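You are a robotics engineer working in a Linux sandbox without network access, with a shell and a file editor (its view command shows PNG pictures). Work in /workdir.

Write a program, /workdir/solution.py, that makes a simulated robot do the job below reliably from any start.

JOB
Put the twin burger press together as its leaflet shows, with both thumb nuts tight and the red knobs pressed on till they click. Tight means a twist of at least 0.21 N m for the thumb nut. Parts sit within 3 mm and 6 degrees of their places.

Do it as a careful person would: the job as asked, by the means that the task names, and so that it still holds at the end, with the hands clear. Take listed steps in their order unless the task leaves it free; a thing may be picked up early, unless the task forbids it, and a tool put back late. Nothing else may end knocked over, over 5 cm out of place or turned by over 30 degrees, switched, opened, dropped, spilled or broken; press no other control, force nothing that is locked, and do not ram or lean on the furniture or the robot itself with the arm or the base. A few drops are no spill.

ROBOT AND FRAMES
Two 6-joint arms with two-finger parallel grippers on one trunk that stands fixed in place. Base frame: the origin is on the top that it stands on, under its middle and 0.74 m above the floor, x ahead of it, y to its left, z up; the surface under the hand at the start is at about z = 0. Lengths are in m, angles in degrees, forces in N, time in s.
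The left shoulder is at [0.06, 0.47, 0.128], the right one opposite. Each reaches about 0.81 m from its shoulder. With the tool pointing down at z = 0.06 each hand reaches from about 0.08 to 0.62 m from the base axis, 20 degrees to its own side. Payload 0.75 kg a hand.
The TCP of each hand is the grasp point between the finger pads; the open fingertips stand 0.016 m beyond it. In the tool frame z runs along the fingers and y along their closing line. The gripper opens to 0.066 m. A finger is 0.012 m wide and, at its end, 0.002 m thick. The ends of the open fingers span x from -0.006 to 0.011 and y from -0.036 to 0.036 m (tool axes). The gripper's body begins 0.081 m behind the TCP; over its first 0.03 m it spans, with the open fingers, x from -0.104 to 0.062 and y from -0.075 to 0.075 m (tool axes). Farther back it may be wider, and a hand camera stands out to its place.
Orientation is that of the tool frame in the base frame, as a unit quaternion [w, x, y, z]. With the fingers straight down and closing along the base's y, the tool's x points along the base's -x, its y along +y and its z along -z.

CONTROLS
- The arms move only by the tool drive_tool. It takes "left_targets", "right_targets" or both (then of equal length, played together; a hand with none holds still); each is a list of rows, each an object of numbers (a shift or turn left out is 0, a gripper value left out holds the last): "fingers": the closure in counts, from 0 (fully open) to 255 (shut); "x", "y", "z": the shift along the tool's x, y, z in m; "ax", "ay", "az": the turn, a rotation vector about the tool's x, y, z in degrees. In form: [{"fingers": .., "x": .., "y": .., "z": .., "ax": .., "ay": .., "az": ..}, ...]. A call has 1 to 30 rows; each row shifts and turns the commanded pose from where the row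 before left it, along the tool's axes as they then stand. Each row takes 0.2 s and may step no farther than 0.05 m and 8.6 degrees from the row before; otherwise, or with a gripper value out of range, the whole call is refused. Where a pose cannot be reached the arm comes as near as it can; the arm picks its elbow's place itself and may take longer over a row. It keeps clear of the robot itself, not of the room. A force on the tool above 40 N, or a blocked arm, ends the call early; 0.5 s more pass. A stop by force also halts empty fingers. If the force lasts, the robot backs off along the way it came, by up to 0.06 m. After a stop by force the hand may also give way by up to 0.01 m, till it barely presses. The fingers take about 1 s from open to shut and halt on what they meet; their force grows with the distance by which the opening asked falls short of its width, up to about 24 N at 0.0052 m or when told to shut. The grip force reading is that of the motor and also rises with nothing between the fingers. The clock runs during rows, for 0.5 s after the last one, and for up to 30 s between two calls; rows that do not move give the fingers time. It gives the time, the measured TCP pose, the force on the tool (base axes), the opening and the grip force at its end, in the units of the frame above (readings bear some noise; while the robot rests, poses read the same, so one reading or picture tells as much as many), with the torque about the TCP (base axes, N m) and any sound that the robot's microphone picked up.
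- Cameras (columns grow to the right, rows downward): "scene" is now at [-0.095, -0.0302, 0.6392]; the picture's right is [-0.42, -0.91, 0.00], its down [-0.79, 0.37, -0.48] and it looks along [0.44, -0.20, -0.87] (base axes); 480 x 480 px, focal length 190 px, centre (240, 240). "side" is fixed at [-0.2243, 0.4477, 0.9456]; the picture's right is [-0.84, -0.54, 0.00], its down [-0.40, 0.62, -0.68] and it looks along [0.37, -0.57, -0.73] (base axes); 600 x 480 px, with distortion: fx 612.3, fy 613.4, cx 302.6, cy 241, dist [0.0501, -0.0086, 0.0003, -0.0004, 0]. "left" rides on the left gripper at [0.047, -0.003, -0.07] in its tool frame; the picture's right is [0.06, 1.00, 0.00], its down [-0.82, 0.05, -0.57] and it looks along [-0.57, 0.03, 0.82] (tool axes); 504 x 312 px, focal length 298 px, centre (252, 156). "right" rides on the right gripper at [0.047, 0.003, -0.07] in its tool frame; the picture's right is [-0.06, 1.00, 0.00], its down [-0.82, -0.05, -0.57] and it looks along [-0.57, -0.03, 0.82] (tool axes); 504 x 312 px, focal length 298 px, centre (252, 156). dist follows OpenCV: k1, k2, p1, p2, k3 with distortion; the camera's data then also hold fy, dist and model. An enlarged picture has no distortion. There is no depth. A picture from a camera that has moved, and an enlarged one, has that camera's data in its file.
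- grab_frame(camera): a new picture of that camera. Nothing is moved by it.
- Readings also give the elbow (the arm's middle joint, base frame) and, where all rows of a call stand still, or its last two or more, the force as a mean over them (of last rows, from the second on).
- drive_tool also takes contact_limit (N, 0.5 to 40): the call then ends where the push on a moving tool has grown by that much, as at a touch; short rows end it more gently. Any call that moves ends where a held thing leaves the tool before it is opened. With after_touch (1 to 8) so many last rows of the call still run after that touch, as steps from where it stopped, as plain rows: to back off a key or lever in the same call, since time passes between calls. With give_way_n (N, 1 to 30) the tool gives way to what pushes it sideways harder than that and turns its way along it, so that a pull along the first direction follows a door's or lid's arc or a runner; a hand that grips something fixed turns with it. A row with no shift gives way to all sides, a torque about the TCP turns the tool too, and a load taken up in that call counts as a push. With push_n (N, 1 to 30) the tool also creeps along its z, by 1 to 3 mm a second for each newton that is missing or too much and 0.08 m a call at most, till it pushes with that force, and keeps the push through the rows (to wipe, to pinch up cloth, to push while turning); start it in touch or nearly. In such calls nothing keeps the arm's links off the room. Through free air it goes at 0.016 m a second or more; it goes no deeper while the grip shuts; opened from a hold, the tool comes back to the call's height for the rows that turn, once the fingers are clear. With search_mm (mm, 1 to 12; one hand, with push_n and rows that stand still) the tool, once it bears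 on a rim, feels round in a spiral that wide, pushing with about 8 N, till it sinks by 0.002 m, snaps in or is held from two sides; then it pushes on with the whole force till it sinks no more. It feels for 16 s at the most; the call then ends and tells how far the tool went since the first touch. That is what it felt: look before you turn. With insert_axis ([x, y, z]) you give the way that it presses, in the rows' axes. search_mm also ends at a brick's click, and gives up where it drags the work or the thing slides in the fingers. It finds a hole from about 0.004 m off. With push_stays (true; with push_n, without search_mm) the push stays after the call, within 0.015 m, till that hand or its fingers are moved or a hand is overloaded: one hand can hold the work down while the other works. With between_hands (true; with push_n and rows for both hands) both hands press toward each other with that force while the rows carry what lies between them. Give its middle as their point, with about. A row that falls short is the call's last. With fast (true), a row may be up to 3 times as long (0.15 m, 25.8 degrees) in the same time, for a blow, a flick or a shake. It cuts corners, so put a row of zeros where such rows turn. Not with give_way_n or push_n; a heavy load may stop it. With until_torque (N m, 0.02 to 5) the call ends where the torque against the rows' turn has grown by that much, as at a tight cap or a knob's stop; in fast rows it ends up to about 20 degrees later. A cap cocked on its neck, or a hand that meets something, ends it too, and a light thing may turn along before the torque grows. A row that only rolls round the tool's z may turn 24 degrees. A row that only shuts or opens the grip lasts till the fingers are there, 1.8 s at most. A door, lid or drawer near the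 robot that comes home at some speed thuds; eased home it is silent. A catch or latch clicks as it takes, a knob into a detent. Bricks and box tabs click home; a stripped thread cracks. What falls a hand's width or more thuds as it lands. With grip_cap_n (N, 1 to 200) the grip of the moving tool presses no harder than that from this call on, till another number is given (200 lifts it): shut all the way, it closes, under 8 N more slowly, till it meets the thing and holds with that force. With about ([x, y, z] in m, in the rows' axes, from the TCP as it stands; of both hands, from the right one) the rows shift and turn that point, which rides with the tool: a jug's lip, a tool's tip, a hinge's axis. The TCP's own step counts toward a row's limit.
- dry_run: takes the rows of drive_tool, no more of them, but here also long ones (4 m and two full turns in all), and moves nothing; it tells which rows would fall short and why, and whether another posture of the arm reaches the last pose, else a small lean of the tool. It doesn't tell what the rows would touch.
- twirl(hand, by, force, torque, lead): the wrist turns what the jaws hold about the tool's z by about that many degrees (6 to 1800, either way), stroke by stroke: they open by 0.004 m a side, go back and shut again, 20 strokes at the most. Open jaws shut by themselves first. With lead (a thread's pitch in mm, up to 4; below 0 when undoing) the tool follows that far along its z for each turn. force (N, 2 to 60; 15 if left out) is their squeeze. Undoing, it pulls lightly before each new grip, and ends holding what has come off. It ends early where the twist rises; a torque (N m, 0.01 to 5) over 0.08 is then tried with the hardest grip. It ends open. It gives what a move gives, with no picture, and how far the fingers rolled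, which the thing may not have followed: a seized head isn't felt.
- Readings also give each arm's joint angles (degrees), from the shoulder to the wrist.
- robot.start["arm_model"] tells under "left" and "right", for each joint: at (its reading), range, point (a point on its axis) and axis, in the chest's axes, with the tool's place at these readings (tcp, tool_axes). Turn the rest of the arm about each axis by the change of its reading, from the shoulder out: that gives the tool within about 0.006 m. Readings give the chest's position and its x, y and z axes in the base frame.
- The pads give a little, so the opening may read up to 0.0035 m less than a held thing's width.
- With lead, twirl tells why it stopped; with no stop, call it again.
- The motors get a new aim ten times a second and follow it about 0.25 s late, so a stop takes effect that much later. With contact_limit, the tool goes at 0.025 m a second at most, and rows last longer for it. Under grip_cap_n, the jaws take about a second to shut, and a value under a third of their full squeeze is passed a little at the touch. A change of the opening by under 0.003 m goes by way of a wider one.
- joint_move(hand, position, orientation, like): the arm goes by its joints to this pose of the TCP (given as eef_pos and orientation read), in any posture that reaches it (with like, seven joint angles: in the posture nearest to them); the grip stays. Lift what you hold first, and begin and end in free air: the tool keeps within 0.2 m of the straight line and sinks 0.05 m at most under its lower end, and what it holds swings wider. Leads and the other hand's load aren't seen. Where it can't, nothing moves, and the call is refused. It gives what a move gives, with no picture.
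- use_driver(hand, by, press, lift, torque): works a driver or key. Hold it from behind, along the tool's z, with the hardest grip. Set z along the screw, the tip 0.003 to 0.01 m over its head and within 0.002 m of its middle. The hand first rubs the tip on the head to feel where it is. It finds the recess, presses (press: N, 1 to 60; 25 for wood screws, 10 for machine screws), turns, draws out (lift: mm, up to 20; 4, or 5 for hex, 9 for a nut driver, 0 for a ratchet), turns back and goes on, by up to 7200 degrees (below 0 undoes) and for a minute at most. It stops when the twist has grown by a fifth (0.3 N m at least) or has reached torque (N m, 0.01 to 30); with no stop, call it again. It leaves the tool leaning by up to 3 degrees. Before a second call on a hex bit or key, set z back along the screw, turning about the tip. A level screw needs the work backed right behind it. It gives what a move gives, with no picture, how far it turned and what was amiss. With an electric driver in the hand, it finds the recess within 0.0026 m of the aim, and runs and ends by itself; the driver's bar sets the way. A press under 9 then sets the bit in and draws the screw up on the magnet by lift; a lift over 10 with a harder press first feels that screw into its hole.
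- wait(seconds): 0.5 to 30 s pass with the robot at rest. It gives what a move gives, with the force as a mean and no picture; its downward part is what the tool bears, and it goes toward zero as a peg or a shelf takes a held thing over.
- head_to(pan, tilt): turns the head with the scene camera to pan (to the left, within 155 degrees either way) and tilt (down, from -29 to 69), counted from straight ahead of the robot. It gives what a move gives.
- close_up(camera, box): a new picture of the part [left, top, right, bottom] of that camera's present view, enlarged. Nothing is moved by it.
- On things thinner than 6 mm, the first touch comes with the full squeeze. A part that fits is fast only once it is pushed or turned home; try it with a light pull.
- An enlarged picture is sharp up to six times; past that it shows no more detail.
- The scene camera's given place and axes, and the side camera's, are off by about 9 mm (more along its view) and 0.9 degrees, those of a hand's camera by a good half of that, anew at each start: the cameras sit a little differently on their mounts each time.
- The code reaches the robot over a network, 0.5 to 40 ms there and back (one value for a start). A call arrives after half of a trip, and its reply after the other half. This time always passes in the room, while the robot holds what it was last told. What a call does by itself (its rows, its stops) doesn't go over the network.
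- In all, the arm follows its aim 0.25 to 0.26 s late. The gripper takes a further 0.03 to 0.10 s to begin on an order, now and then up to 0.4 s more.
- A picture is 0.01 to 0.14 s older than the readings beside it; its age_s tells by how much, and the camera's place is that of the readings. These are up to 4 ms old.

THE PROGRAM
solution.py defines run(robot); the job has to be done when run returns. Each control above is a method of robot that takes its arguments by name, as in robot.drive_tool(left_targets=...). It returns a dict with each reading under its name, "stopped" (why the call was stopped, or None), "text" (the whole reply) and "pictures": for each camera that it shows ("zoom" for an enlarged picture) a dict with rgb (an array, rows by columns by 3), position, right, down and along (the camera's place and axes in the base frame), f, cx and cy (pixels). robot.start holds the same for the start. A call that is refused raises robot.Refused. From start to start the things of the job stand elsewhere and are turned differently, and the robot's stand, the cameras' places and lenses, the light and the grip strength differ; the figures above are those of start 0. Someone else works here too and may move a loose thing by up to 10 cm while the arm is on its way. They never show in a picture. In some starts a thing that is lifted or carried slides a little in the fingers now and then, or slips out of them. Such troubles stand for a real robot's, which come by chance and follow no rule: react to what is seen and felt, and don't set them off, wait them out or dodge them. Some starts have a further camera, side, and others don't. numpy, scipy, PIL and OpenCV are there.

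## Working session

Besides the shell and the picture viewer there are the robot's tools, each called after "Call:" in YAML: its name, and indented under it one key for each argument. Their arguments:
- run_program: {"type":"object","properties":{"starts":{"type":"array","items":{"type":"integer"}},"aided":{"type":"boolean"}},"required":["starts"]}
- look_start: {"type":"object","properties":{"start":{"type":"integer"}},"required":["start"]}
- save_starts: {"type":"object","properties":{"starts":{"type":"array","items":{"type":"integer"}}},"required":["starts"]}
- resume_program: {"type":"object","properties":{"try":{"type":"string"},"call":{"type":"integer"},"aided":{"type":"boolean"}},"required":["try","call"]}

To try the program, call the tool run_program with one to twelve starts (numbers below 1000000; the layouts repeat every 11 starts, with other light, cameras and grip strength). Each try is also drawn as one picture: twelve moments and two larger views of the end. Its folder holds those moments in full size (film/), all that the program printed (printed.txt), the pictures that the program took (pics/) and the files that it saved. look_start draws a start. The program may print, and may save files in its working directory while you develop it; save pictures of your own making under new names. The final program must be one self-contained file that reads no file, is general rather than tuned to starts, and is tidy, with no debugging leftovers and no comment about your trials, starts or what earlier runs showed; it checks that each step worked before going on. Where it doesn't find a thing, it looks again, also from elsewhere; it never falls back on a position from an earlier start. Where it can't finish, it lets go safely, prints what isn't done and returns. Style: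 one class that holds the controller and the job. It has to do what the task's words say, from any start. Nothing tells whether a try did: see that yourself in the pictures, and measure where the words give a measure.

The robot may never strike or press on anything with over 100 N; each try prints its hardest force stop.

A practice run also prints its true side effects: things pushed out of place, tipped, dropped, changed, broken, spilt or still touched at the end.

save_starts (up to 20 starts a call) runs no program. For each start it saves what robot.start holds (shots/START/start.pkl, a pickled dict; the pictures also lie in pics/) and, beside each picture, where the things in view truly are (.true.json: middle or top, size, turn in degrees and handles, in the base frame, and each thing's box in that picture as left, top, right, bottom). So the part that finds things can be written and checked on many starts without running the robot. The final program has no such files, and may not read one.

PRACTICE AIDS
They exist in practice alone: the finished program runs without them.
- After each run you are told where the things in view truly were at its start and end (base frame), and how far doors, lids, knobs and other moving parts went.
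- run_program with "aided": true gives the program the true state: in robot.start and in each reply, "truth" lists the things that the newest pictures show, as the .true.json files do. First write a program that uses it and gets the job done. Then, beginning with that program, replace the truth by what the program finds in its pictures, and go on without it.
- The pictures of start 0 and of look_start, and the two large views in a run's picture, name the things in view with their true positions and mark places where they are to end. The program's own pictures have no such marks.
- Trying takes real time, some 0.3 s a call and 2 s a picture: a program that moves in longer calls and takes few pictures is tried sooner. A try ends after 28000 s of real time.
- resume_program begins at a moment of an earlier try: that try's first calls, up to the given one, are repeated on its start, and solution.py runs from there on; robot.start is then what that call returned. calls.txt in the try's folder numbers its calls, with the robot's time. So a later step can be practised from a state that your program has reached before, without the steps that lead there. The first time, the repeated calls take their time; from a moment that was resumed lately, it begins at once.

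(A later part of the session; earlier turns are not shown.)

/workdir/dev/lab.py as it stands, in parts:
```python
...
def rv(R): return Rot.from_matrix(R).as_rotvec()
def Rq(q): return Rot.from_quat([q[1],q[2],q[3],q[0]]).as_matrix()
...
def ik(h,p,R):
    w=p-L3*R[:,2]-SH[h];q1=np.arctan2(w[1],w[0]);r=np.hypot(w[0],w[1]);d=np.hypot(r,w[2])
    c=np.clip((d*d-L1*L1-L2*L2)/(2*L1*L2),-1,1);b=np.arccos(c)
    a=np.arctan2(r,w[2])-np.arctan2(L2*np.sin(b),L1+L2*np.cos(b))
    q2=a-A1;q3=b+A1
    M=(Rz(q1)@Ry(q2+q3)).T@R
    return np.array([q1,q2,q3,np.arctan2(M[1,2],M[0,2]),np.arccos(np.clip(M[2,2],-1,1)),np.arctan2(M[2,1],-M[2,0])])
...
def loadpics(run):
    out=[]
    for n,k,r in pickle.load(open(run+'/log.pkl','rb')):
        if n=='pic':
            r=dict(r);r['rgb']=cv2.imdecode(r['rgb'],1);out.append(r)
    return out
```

```bash
cd /workdir; cat dev/fit0.py; cat dev/show.py; cat mont.py; cat dev/cal4.py
```

```text
import sys; sys.path.insert(0,'/workdir');sys.path.insert(0,'/workdir/dev')
from lab import *; from mont import montage
from scipy.optimize import least_squares
def prep(p,sig=0.8):
    im=cv2.GaussianBlur(p['rgb'].astype(np.float32),(0,0),sig)
    p['gx']=cv2.Scharr(im,-1,1,0)/32;p['gy']=cv2.Scharr(im,-1,0,1)/32
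    R=np.stack([p['right'],p['down'],p['along']],1);U,S,V=np.linalg.svd(R);p['R']=U@V
    return p
def proj(p,C,R,X):
    d=(X-C)@R
    return np.stack([p['cx']+p['f']*d[...,0]/d[...,2],p['cy']+p['f']*d[...,1]/d[...,2]],-1)-0.5
def samp(im,uv): return cv2.remap(im,uv[...,0].astype(np.float32),uv[...,1].astype(np.float32),cv2.INTER_LINEAR,borderValue=0)
def normals(p,C,R,X,T):
    u=proj(p,C,R,X);t=proj(p,C,R,X+1e-4*T)-u;t/=np.linalg.norm(t,axis=-1,keepdims=True)+1e-12
    return u,np.stack([t[:,1],-t[:,0]],1)
def resp(p,u,n,w,step=0.5):
    t=np.arange(-w,w+1e-6,step);P=u[:,None]+t[None,:,None]*n[:,None]
    g=samp(p['gx'],P)*n[:,None,:1]+samp(p['gy'],P)*n[:,None,1:]
    return t,np.linalg.norm(g,axis=-1)
def find(p,u,n,w):
    t,m=resp(p,u,n,w)
    pk=(m[:,1:-1]>=m[:,:-2])&(m[:,1:-1]>m[:,2:])
    sc=np.minimum(m[:,1:-1],12)*pk*np.exp(-(t[1:-1]/w)**2*1.5)
    k=sc.argmax(1)+1;i=np.arange(len(u));a,b,c=m[i,k-1],m[i,k],m[i,k+1]
    off=t[k]+0.25*(a-c)/np.minimum(a-2*b+c,-1e-6)
    return off,np.where(sc.max(1)>0,b,0)
def circle(c,r,n=60):
    a=np.arange(n)*2*np.pi/n;e=np.stack([np.cos(a),np.sin(a),0*a],1)
    return np.array(c)+r*e,np.stack([-np.sin(a),np.cos(a),0*a],1)
def rod(a,b,r,C,side,n=20):
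    a=np.array(a,float);b=np.array(b,float);t=(b-a)/np.linalg.norm(b-a);v=C-a;v-=t*(v@t);d=np.linalg.norm(v);v/=d;m=np.cross(t,v)*side
    o=r*(r/d*v+np.sqrt(1-(r/d)**2)*m)
    return a+o+np.linspace(0,1,n)[:,None]*(b-a),np.tile(t,(n,1))
def hid_cyl(C,X,c,r,z0,z1):
    d=C-X;e=X[:,:2]-c[:2];a=(d[:,:2]**2).sum(1);b=(d[:,:2]*e).sum(1);q=b*b-a*((e**2).sum(1)-r*r)
    s=np.sqrt(np.maximum(q,0));t0=np.maximum((-b-s)/a,(z0-X[:,2])/d[:,2]);t1=np.minimum((-b+s)/a,(z1-X[:,2])/d[:,2])
    return (q>0)&(t1>np.maximum(t0,0.004))
FING=[np.array([[-20,128],[146,85],[157,116],[80,330],[-20,330]]),np.array([[520,105],[342,72],[338,106],[425,330],[520,330]])]
def free(p,u):
    ok=(u[:,0]>3)&(u[:,0]<p['rgb'].shape[1]-4)&(u[:,1]>3)&(u[:,1]<p['rgb'].shape[0]-4)
    v=(u-[p['cx'],p['cy']])*298.2/p['f']+[252,156]
    for F in FING: ok&=np.array([cv2.pointPolygonTest(F.astype(np.float32),(float(a),float(b)),True)<-1 for a,b in v])
    return ok
def draw(p,us,sc=1):
    im=cv2.resize(p['rgb'][...,::-1],None,fx=sc,fy=sc,interpolation=cv2.INTER_CUBIC)
    for u in us:
        for a,b in (u+.5)*sc-.5:
            if abs(a)<1e4 and abs(b)<1e4: cv2.circle(im,(int(a*16),int(b*16)),12,(255,0,255),-1,cv2.LINE_AA,4)
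    return im
import sys; sys.path.insert(0,'/workdir');sys.path.insert(0,'/workdir/dev')
from lab import *; from mont import montage
run,out,cols,scale=sys.argv[1],sys.argv[2],int(sys.argv[3]),float(sys.argv[4])
P=loadpics(run); sel=[]
for a in sys.argv[5:]:
    if a[0].isdigit():
        r=[int(x) for x in a.split(':')]; sel+=[r[0]] if len(r)==1 else list(range(*r))
    else: sel+=[i for i,p in enumerate(P) if p['tag']==a]
sel=[i for i in sel if i<len(P)]
cv2.imwrite(out,montage([P[i]['rgb'][...,::-1] for i in sel],cols,scale,[f"{i} {P[i]['tag']}" for i in sel]))
import sys, cv2, numpy as np
def montage(ims, cols=2, scale=1.0, labels=None):
    ims=[cv2.resize(i,None,fx=scale,fy=scale,interpolation=cv2.INTER_CUBIC if scale>1 else cv2.INTER_AREA) for i in ims]
    h=max(i.shape[0] for i in ims); w=max(i.shape[1] for i in ims)
    rows=(len(ims)+cols-1)//cols
    out=np.zeros((rows*h,cols*w,3),np.uint8)
    for k,i in enumerate(ims):
        r,c=divmod(k,cols); out[r*h:r*h+i.shape[0],c*w:c*w+i.shape[1]]=i
        if labels: cv2.putText(out,labels[k],(c*w+3,r*h+14),0,0.45,(0,255,255),1,cv2.LINE_AA)
    return out
if __name__=="__main__":
    out,cols,scale=sys.argv[1],int(sys.argv[2]),float(sys.argv[3])
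    fs=sys.argv[4:]
    cv2.imwrite(out,montage([cv2.imread(f) for f in fs],cols,scale,['/'.join(f.split('/')[-3:]).replace('/pics','').replace('.png','') for f in fs]))
from fit0 import *
np.set_printoptions(suppress=True,linewidth=150)
MR=np.array([[-0.05926486,-0.81691539,-0.57370456],[0.99824162,-0.04783197,-0.03501101],[0.00115961,-0.57477069,0.8183137]]);Mt=np.array([0.04663761,0.0027186,-0.06983779])
z=np.r_[np.array([-0.86,-0.09,0.11,1.45,0.82,-0.46])*D,np.array([-1.7,1.3,-8.6])/1e3,np.array([-0.25,-0.31,-0.04])*D]
P=[prep(p) for p in loadpics('/workdir/runs/005_start0')]
def true(p):
    R=p['R']@MR.T;t=p['position']-R@Mt;q=ik('right',t,R);t,R=fk('right',q+z[:6]);return t+R@(Mt+z[6:9]),R@Rv(z[9:12])@MR
def back(p,u,h=0):
    C,R=true(p);d=R@[(u[0]-p['cx'])/p['f'],(u[1]-p['cy'])/p['f'],1];return (C+d*(h-C[2])/d[2]).round(4)
def ortho(p,h,x0,x1,y0,y1,res,cam=None):
    C,R=cam or true(p);xs=np.arange(x1,x0,-res);ys=np.arange(y1,y0,-res);X=np.stack([*np.meshgrid(xs,ys,indexing='ij'),np.full((len(xs),len(ys)),h)],-1)
    return samp(p['rgb'],proj(p,C,R,X))[...,::-1].copy()
if __name__=='__main__':
    ims=[]
    for i in (51,54,55):
        im=ortho(P[i],0,.25,.85,-.75,-.2,.001)
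        for y in(-.6,-.65): cv2.line(im,(int((-.2-y)*1000),0),(int((-.2-y)*1000),600),(255,0,255))
        for x in(.5,): cv2.line(im,(0,int((.85-x)*1000)),(600,int((.85-x)*1000)),(255,0,255))
        ims.append(im)
    cv2.imwrite('/workdir/tmp/a.png',montage(ims,3))
    p=P[77];cv2.imwrite('/workdir/tmp/b.png',montage([P[i]['rgb'][...,::-1] for i in(72,76,77,80)],2,1.5))
    for i in range(72,84,2): print(P[i]['st']['right_grip_width'])
```

View /workdir/start0/pics/000_scene.png

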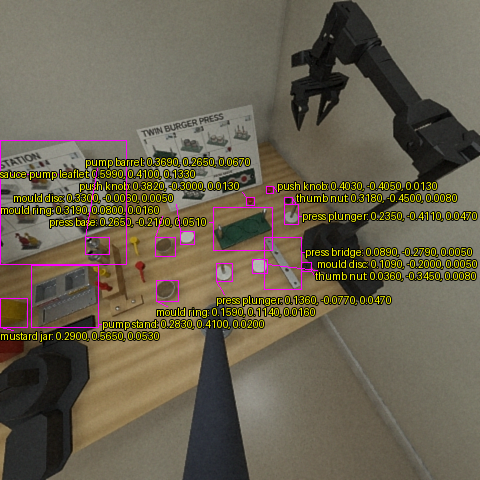

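```bash
cd /workdir; python3 - <<'E'
import sys; sys.path.insert(0,'dev')
from lab import *
P=loadpics('runs/007_start1')
print([(i,p['cam'][0],p['tag'][:9],round(p['f'])) for i,p in enumerate(P)])
E
python3 dev/show.py runs/007_start1 tmp/a.png 4 0.8 survey
```

```text
[(0, 's', 'survey', 207), (1, 's', 'survey', 827), (2, 's', 'survey', 827), (3, 's', 'survey', 827), (4, 's', 'survey', 827), (5, 's', 'survey', 827), (6, 's', 'survey', 827), (7, 'r', 'fingers', 537), (8, 'r', 'fingers', 537), (9, 'l', 'fingers', 537), (10, 'l', 'fingers', 537), (11, 'l', 'base', 298), (12, 'l', 'base', 682), (13, 'l', 'base', 298), (14, 'l', 'base', 682), (15, 'l', 'base', 298), (16, 'l', 'base', 682), (17, 'r', 'base', 298), (18, 'r', 'base', 536), (19, 'r', 'base', 298), (20, 'r', 'base', 536), (21, 'r', 'base', 298), (22, 'r', 'base', 536), (23, 'r', 'base', 298), (24, 'r', 'base', 536), (25, 'r', 'base', 298), (26, 'r', 'base', 536), (27, 'r', 'base', 298), (28, 'r', 'base', 536), (29, 'r', 'base', 298), (30, 'r', 'base', 536), (31, 'r', 'base', 298), (32, 'r', 'base', 536), (33, 'r', 'base', 298), (34, 'r', 'base', 536), (35, 'r', 'base', 298), (36, 'r', 'base', 625), (37, 'r', 'base', 298), (38, 'r', 'base', 625), (39, 'r', 'base', 298), (40, 'r', 'base', 625), (41, 'r', 'base', 298), (42, 'r', 'base', 625), (43, 'r', 'base', 298), (44, 'r', 'base', 625), (45, 'r', 'mould rin', 298), (46, 'r', 'mould rin', 1072), (47, 'r', 'mould dis', 298), (48, 'r', 'mould dis', 1072), (49, 'r', 'thumb nut', 298), (50, 'r', 'thumb nut', 1072), (51, 'r', 'push knob', 298), (52, 'r', 'push knob', 1072), (53, 'r', 'push knob', 298), (54, 'r', 'push knob', 1072), (55, 'r', 'press bri', 298), (56, 'r', 'press bri', 682)]
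```

View /workdir/tmp/a.png

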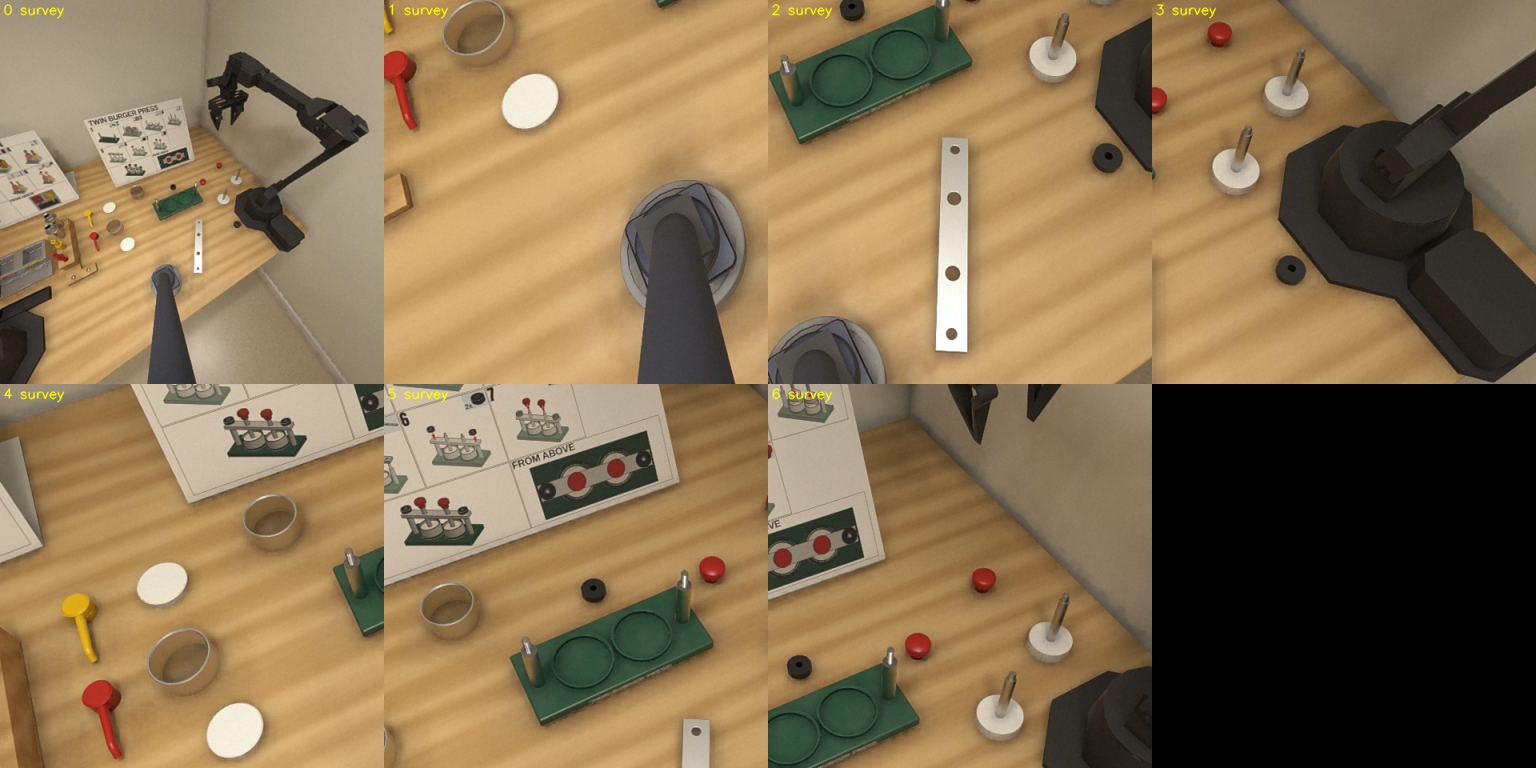

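```bash
cd /workdir; python3 dev/show.py runs/007_start1 tmp/a.png 4 0.8 7:11 12:44:4 46:57:2; python3 - <<'E'
import sys,pickle; sys.path.insert(0,'dev')
import numpy as np
for s in range(1,13):
    L=pickle.load(open(f'runs/007_start{s}/log.pkl','rb'))
    T=L[0][2]
    o=[]
    for t in sorted(T,key=lambda t:t['name']):
        if t['name'] in('press base','press bridge','mould ring','mould disc','press plunger','thumb nut','push knob','burger press leaflet') or 'leaflet' in t['name']:
            o.append(f"{t['name'].split()[-1][:4]}({t['centre'][0]*1e3:.0f},{t['centre'][1]*1e3:.0f}"+(f",{t['yaw']:.0f})" if t['name'][-4:] in('base','idge','flet') else ')'))
    print(s,' '.join(o))
E
```

```text
1 leaf(566,-174,-93) disc(385,95) disc(191,76) ring(278,97) ring(397,-37) base(260,-176,-92) brid(58,-160,148) plun(173,-360) plun(231,-479) knob(301,-332) knob(352,-465) nut(47,-338) nut(347,-194)
2 disc(224,-186) disc(394,7) ring(149,-43) ring(220,54) base(340,-202,96) brid(37,-300,86) plun(160,-573) plun(165,-402) knob(200,-334) knob(326,-507) nut(486,-439) nut(390,-478)
3 disc(95,16) disc(87,-132) ring(359,-244) ring(82,-300) base(239,-250,-85) brid(316,26,-33) plun(268,-455) plun(375,-145) knob(335,-368) knob(370,-449) leaf(599,410,-90) nut(184,-514) nut(304,-531)
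4 disc(320,99) disc(220,95) ring(357,-303) ring(328,1) base(192,-173,-16) brid(398,-17,-87) plun(212,-21) plun(108,-301) knob(495,-429) knob(198,-426) nut(5,-355) nut(323,-485)
5 disc(195,71) disc(396,-114) ring(74,-94) ring(240,-64) base(223,-216,-5) brid(408,-284,-75) plun(148,-379) plun(387,-470) knob(195,-507) knob(405,-585) nut(234,-309) nut(255,-419)
6 disc(289,-5) disc(150,115) ring(319,-104) ring(101,-288) base(303,-265,-93) brid(212,-268,-89) plun(311,-502) plun(158,-548) knob(399,-364) knob(499,-457) nut(401,-219) nut(361,-420)
7 disc(234,-63) disc(358,71) ring(71,-191) ring(415,-185) base(306,-248,-95) brid(203,-233,-88) plun(517,-500) plun(421,-475) knob(415,-279) knob(248,-572) nut(219,-429) nut(430,-342)
8 disc(432,-178) disc(297,8) ring(390,-23) ring(437,-334) base(211,-104,1) brid(85,-288,87) plun(312,-355) plun(230,-541) knob(184,-352) knob(300,-280) nut(457,-443) nut(201,-442)
9 disc(311,75) disc(125,-38) ring(515,13) ring(288,-62) base(333,-275,-86) brid(93,-167,143) plun(224,-427) plun(392,-506) knob(158,-295) knob(378,-429) nut(266,-514) nut(244,-353)
10 disc(92,120) disc(59,-254) ring(355,-75) ring(370,-266) base(252,-171,-92) brid(147,-105,84) plun(195,-537) plun(379,-415) knob(357,-524) knob(459,-457) leaf(599,410,-90) nut(207,-350) nut(190,-454)
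11 disc(330,-6) disc(109,-200) ring(319,80) ring(159,114) base(265,-210,-90) brid(89,-279,-180) plun(136,-77) plun(235,-411) knob(382,-300) knob(403,-405) leaf(599,410,-90) nut(318,-450) nut(36,-345)
12 disc(385,95) disc(191,76) ring(278,97) ring(397,-37) base(260,-176,-92) brid(58,-160,148) plun(173,-360) plun(231,-479) knob(301,-332) knob(352,-465) nut(47,-338) nut(347,-194)
```

View /workdir/tmp/a.png

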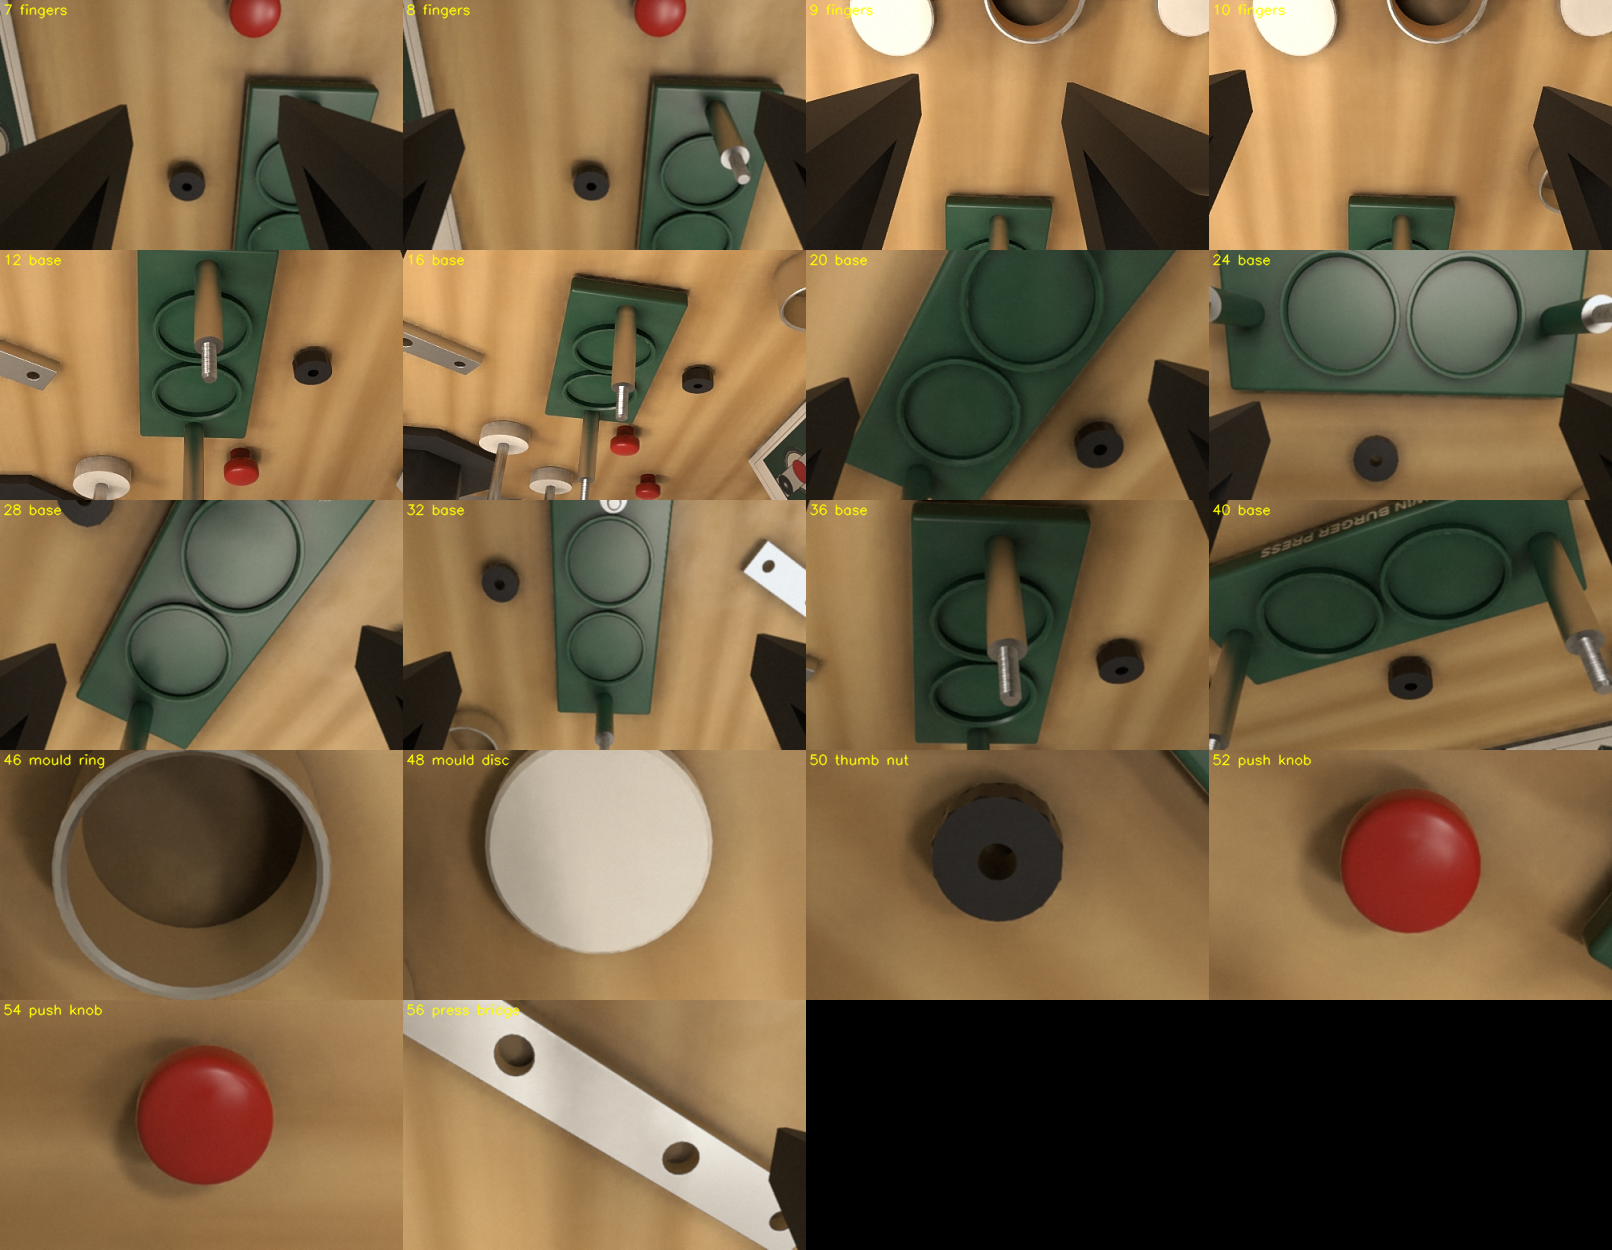

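```bash
cd /workdir; python3 - <<'E'
import sys,pickle; sys.path.insert(0,'dev')
from lab import *
np.set_printoptions(suppress=True,linewidth=150,precision=3)
for s in (1,2,3,4):
    P=[p for p in loadpics(f'runs/007_start{s}') if p['cam']=='right' and p['f']<320]
    A=[];B=[];M=[];E=[]
    for p in P:
        st=p['st'];t=np.array(st['right_eef_pos']);R=Rq(st['right_orientation'])
        Rc=np.stack([p['right'],p['down'],p['along']],1)
        A.append(np.c_[R,np.eye(3)]);B.append(p['position']-t);M.append(rv(R.T@Rc)/D)
        q=np.delete(np.array(st['right_joint angles']),2)*D
        E.append((ik('right',t,R)-q)/D)
    A=np.vstack(A);B=np.hstack(B);x=np.linalg.lstsq(A,B,rcond=None)[0]
    print(s,P[0]['f'],x*1e3,(A@x-B).reshape(-1,3).std(0)*1e3,np.mean(M,0),np.std(M,0),np.mean(E,0),np.std(E,0))
print(P[0]['position'],P[0]['right'],P[0]['st']['right_orientation'],P[0]['st']['right_eef_pos'])
st=pickle.load(open('shots/0/start.pkl','rb'))
for j in st['arm_model']['right']['joints'] if 'joints' in st['arm_model']['right'] else st['arm_model']['right'].items(): print(j)
E
python3 dev/show.py runs/005_start0 tmp/a.png 6 0.5 30:72
```

```text
1 298.2 [ 47.296   2.817 -69.721  -1.171  -0.486   0.249] [0.165 0.161 0.138] [-26.858 -28.545  90.228] [0.045 0.065 0.041] [-0.009 -0.005 -0.047  0.021  0.054  0.035] [0.032 0.036 0.063 0.045 0.08  0.068]
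2 298.2 [ 47.257   2.847 -70.006  -0.844  -1.883  -0.012] [0.161 0.184 0.198] [-26.935 -28.473  90.14 ] [0.145 0.109 0.059] [ 0.018  0.008 -0.078 -0.02   0.062  0.056] [0.038 0.052 0.086 0.055 0.08  0.042]
3 298.2 [ 47.258   2.855 -70.051  -0.465  -2.09   -0.058] [0.183 0.16  0.138] [-26.871 -28.508  90.161] [0.073 0.085 0.042] [-0.006 -0.014 -0.061  0.005  0.043  0.037] [0.04  0.038 0.042 0.037 0.078 0.065]
4 298.2 [ 47.342   2.87  -70.136   1.881   0.759  -0.107] [0.144 0.155 0.134] [-26.881 -28.558  90.176] [0.089 0.08  0.052] [-0.013 -0.011 -0.035  0.005  0.042  0.042] [0.048 0.054 0.061 0.063 0.075 0.084]
[ 0.096 -0.171  0.271] [ 0.054  0.999 -0.001] [0.004, -0.003, 1.0, -0.001] [0.1422, -0.1744, 0.2011]
('at', [2.61, -11.93, 0.0, 85.0, -0.14, 107.41, 2.45])
('range', [[-175.0, 175.0], [-104.0, 70.0], [0.0, 0.0], [2.0, 178.0], [-175.0, 175.0], [-105.0, 126.0], [-175.0, 175.0]])
('point', [[0.06, -0.47, -0.048], [0.06, -0.47, 0.0], [0.06, -0.47, 0.0], [0.0562, -0.4702, 0.3059], [0.2474, -0.4614, 0.3641], [0.3429, -0.4571, 0.3932], [0.3421, -0.4574, 0.2885]])
('axis', [[0.0, 0.0, 1.0], [-0.0456, 0.999, 0.0], [0.0, 0.0, 0.0], [-0.0456, 0.999, 0.0], [0.9557, 0.0436, 0.2912], [-0.0449, 0.999, -0.0023], [-0.0082, -0.0027, -1.0]])
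('slides', [False, False, False, False, False, False, False])
('tcp', [0.3414, -0.4576, 0.1935])
('tool_axes', [[-1.0, -0.0013, 0.0075], [-0.0013, 1.0, -0.0026], [-0.0074, -0.0027, -1.0]])
```

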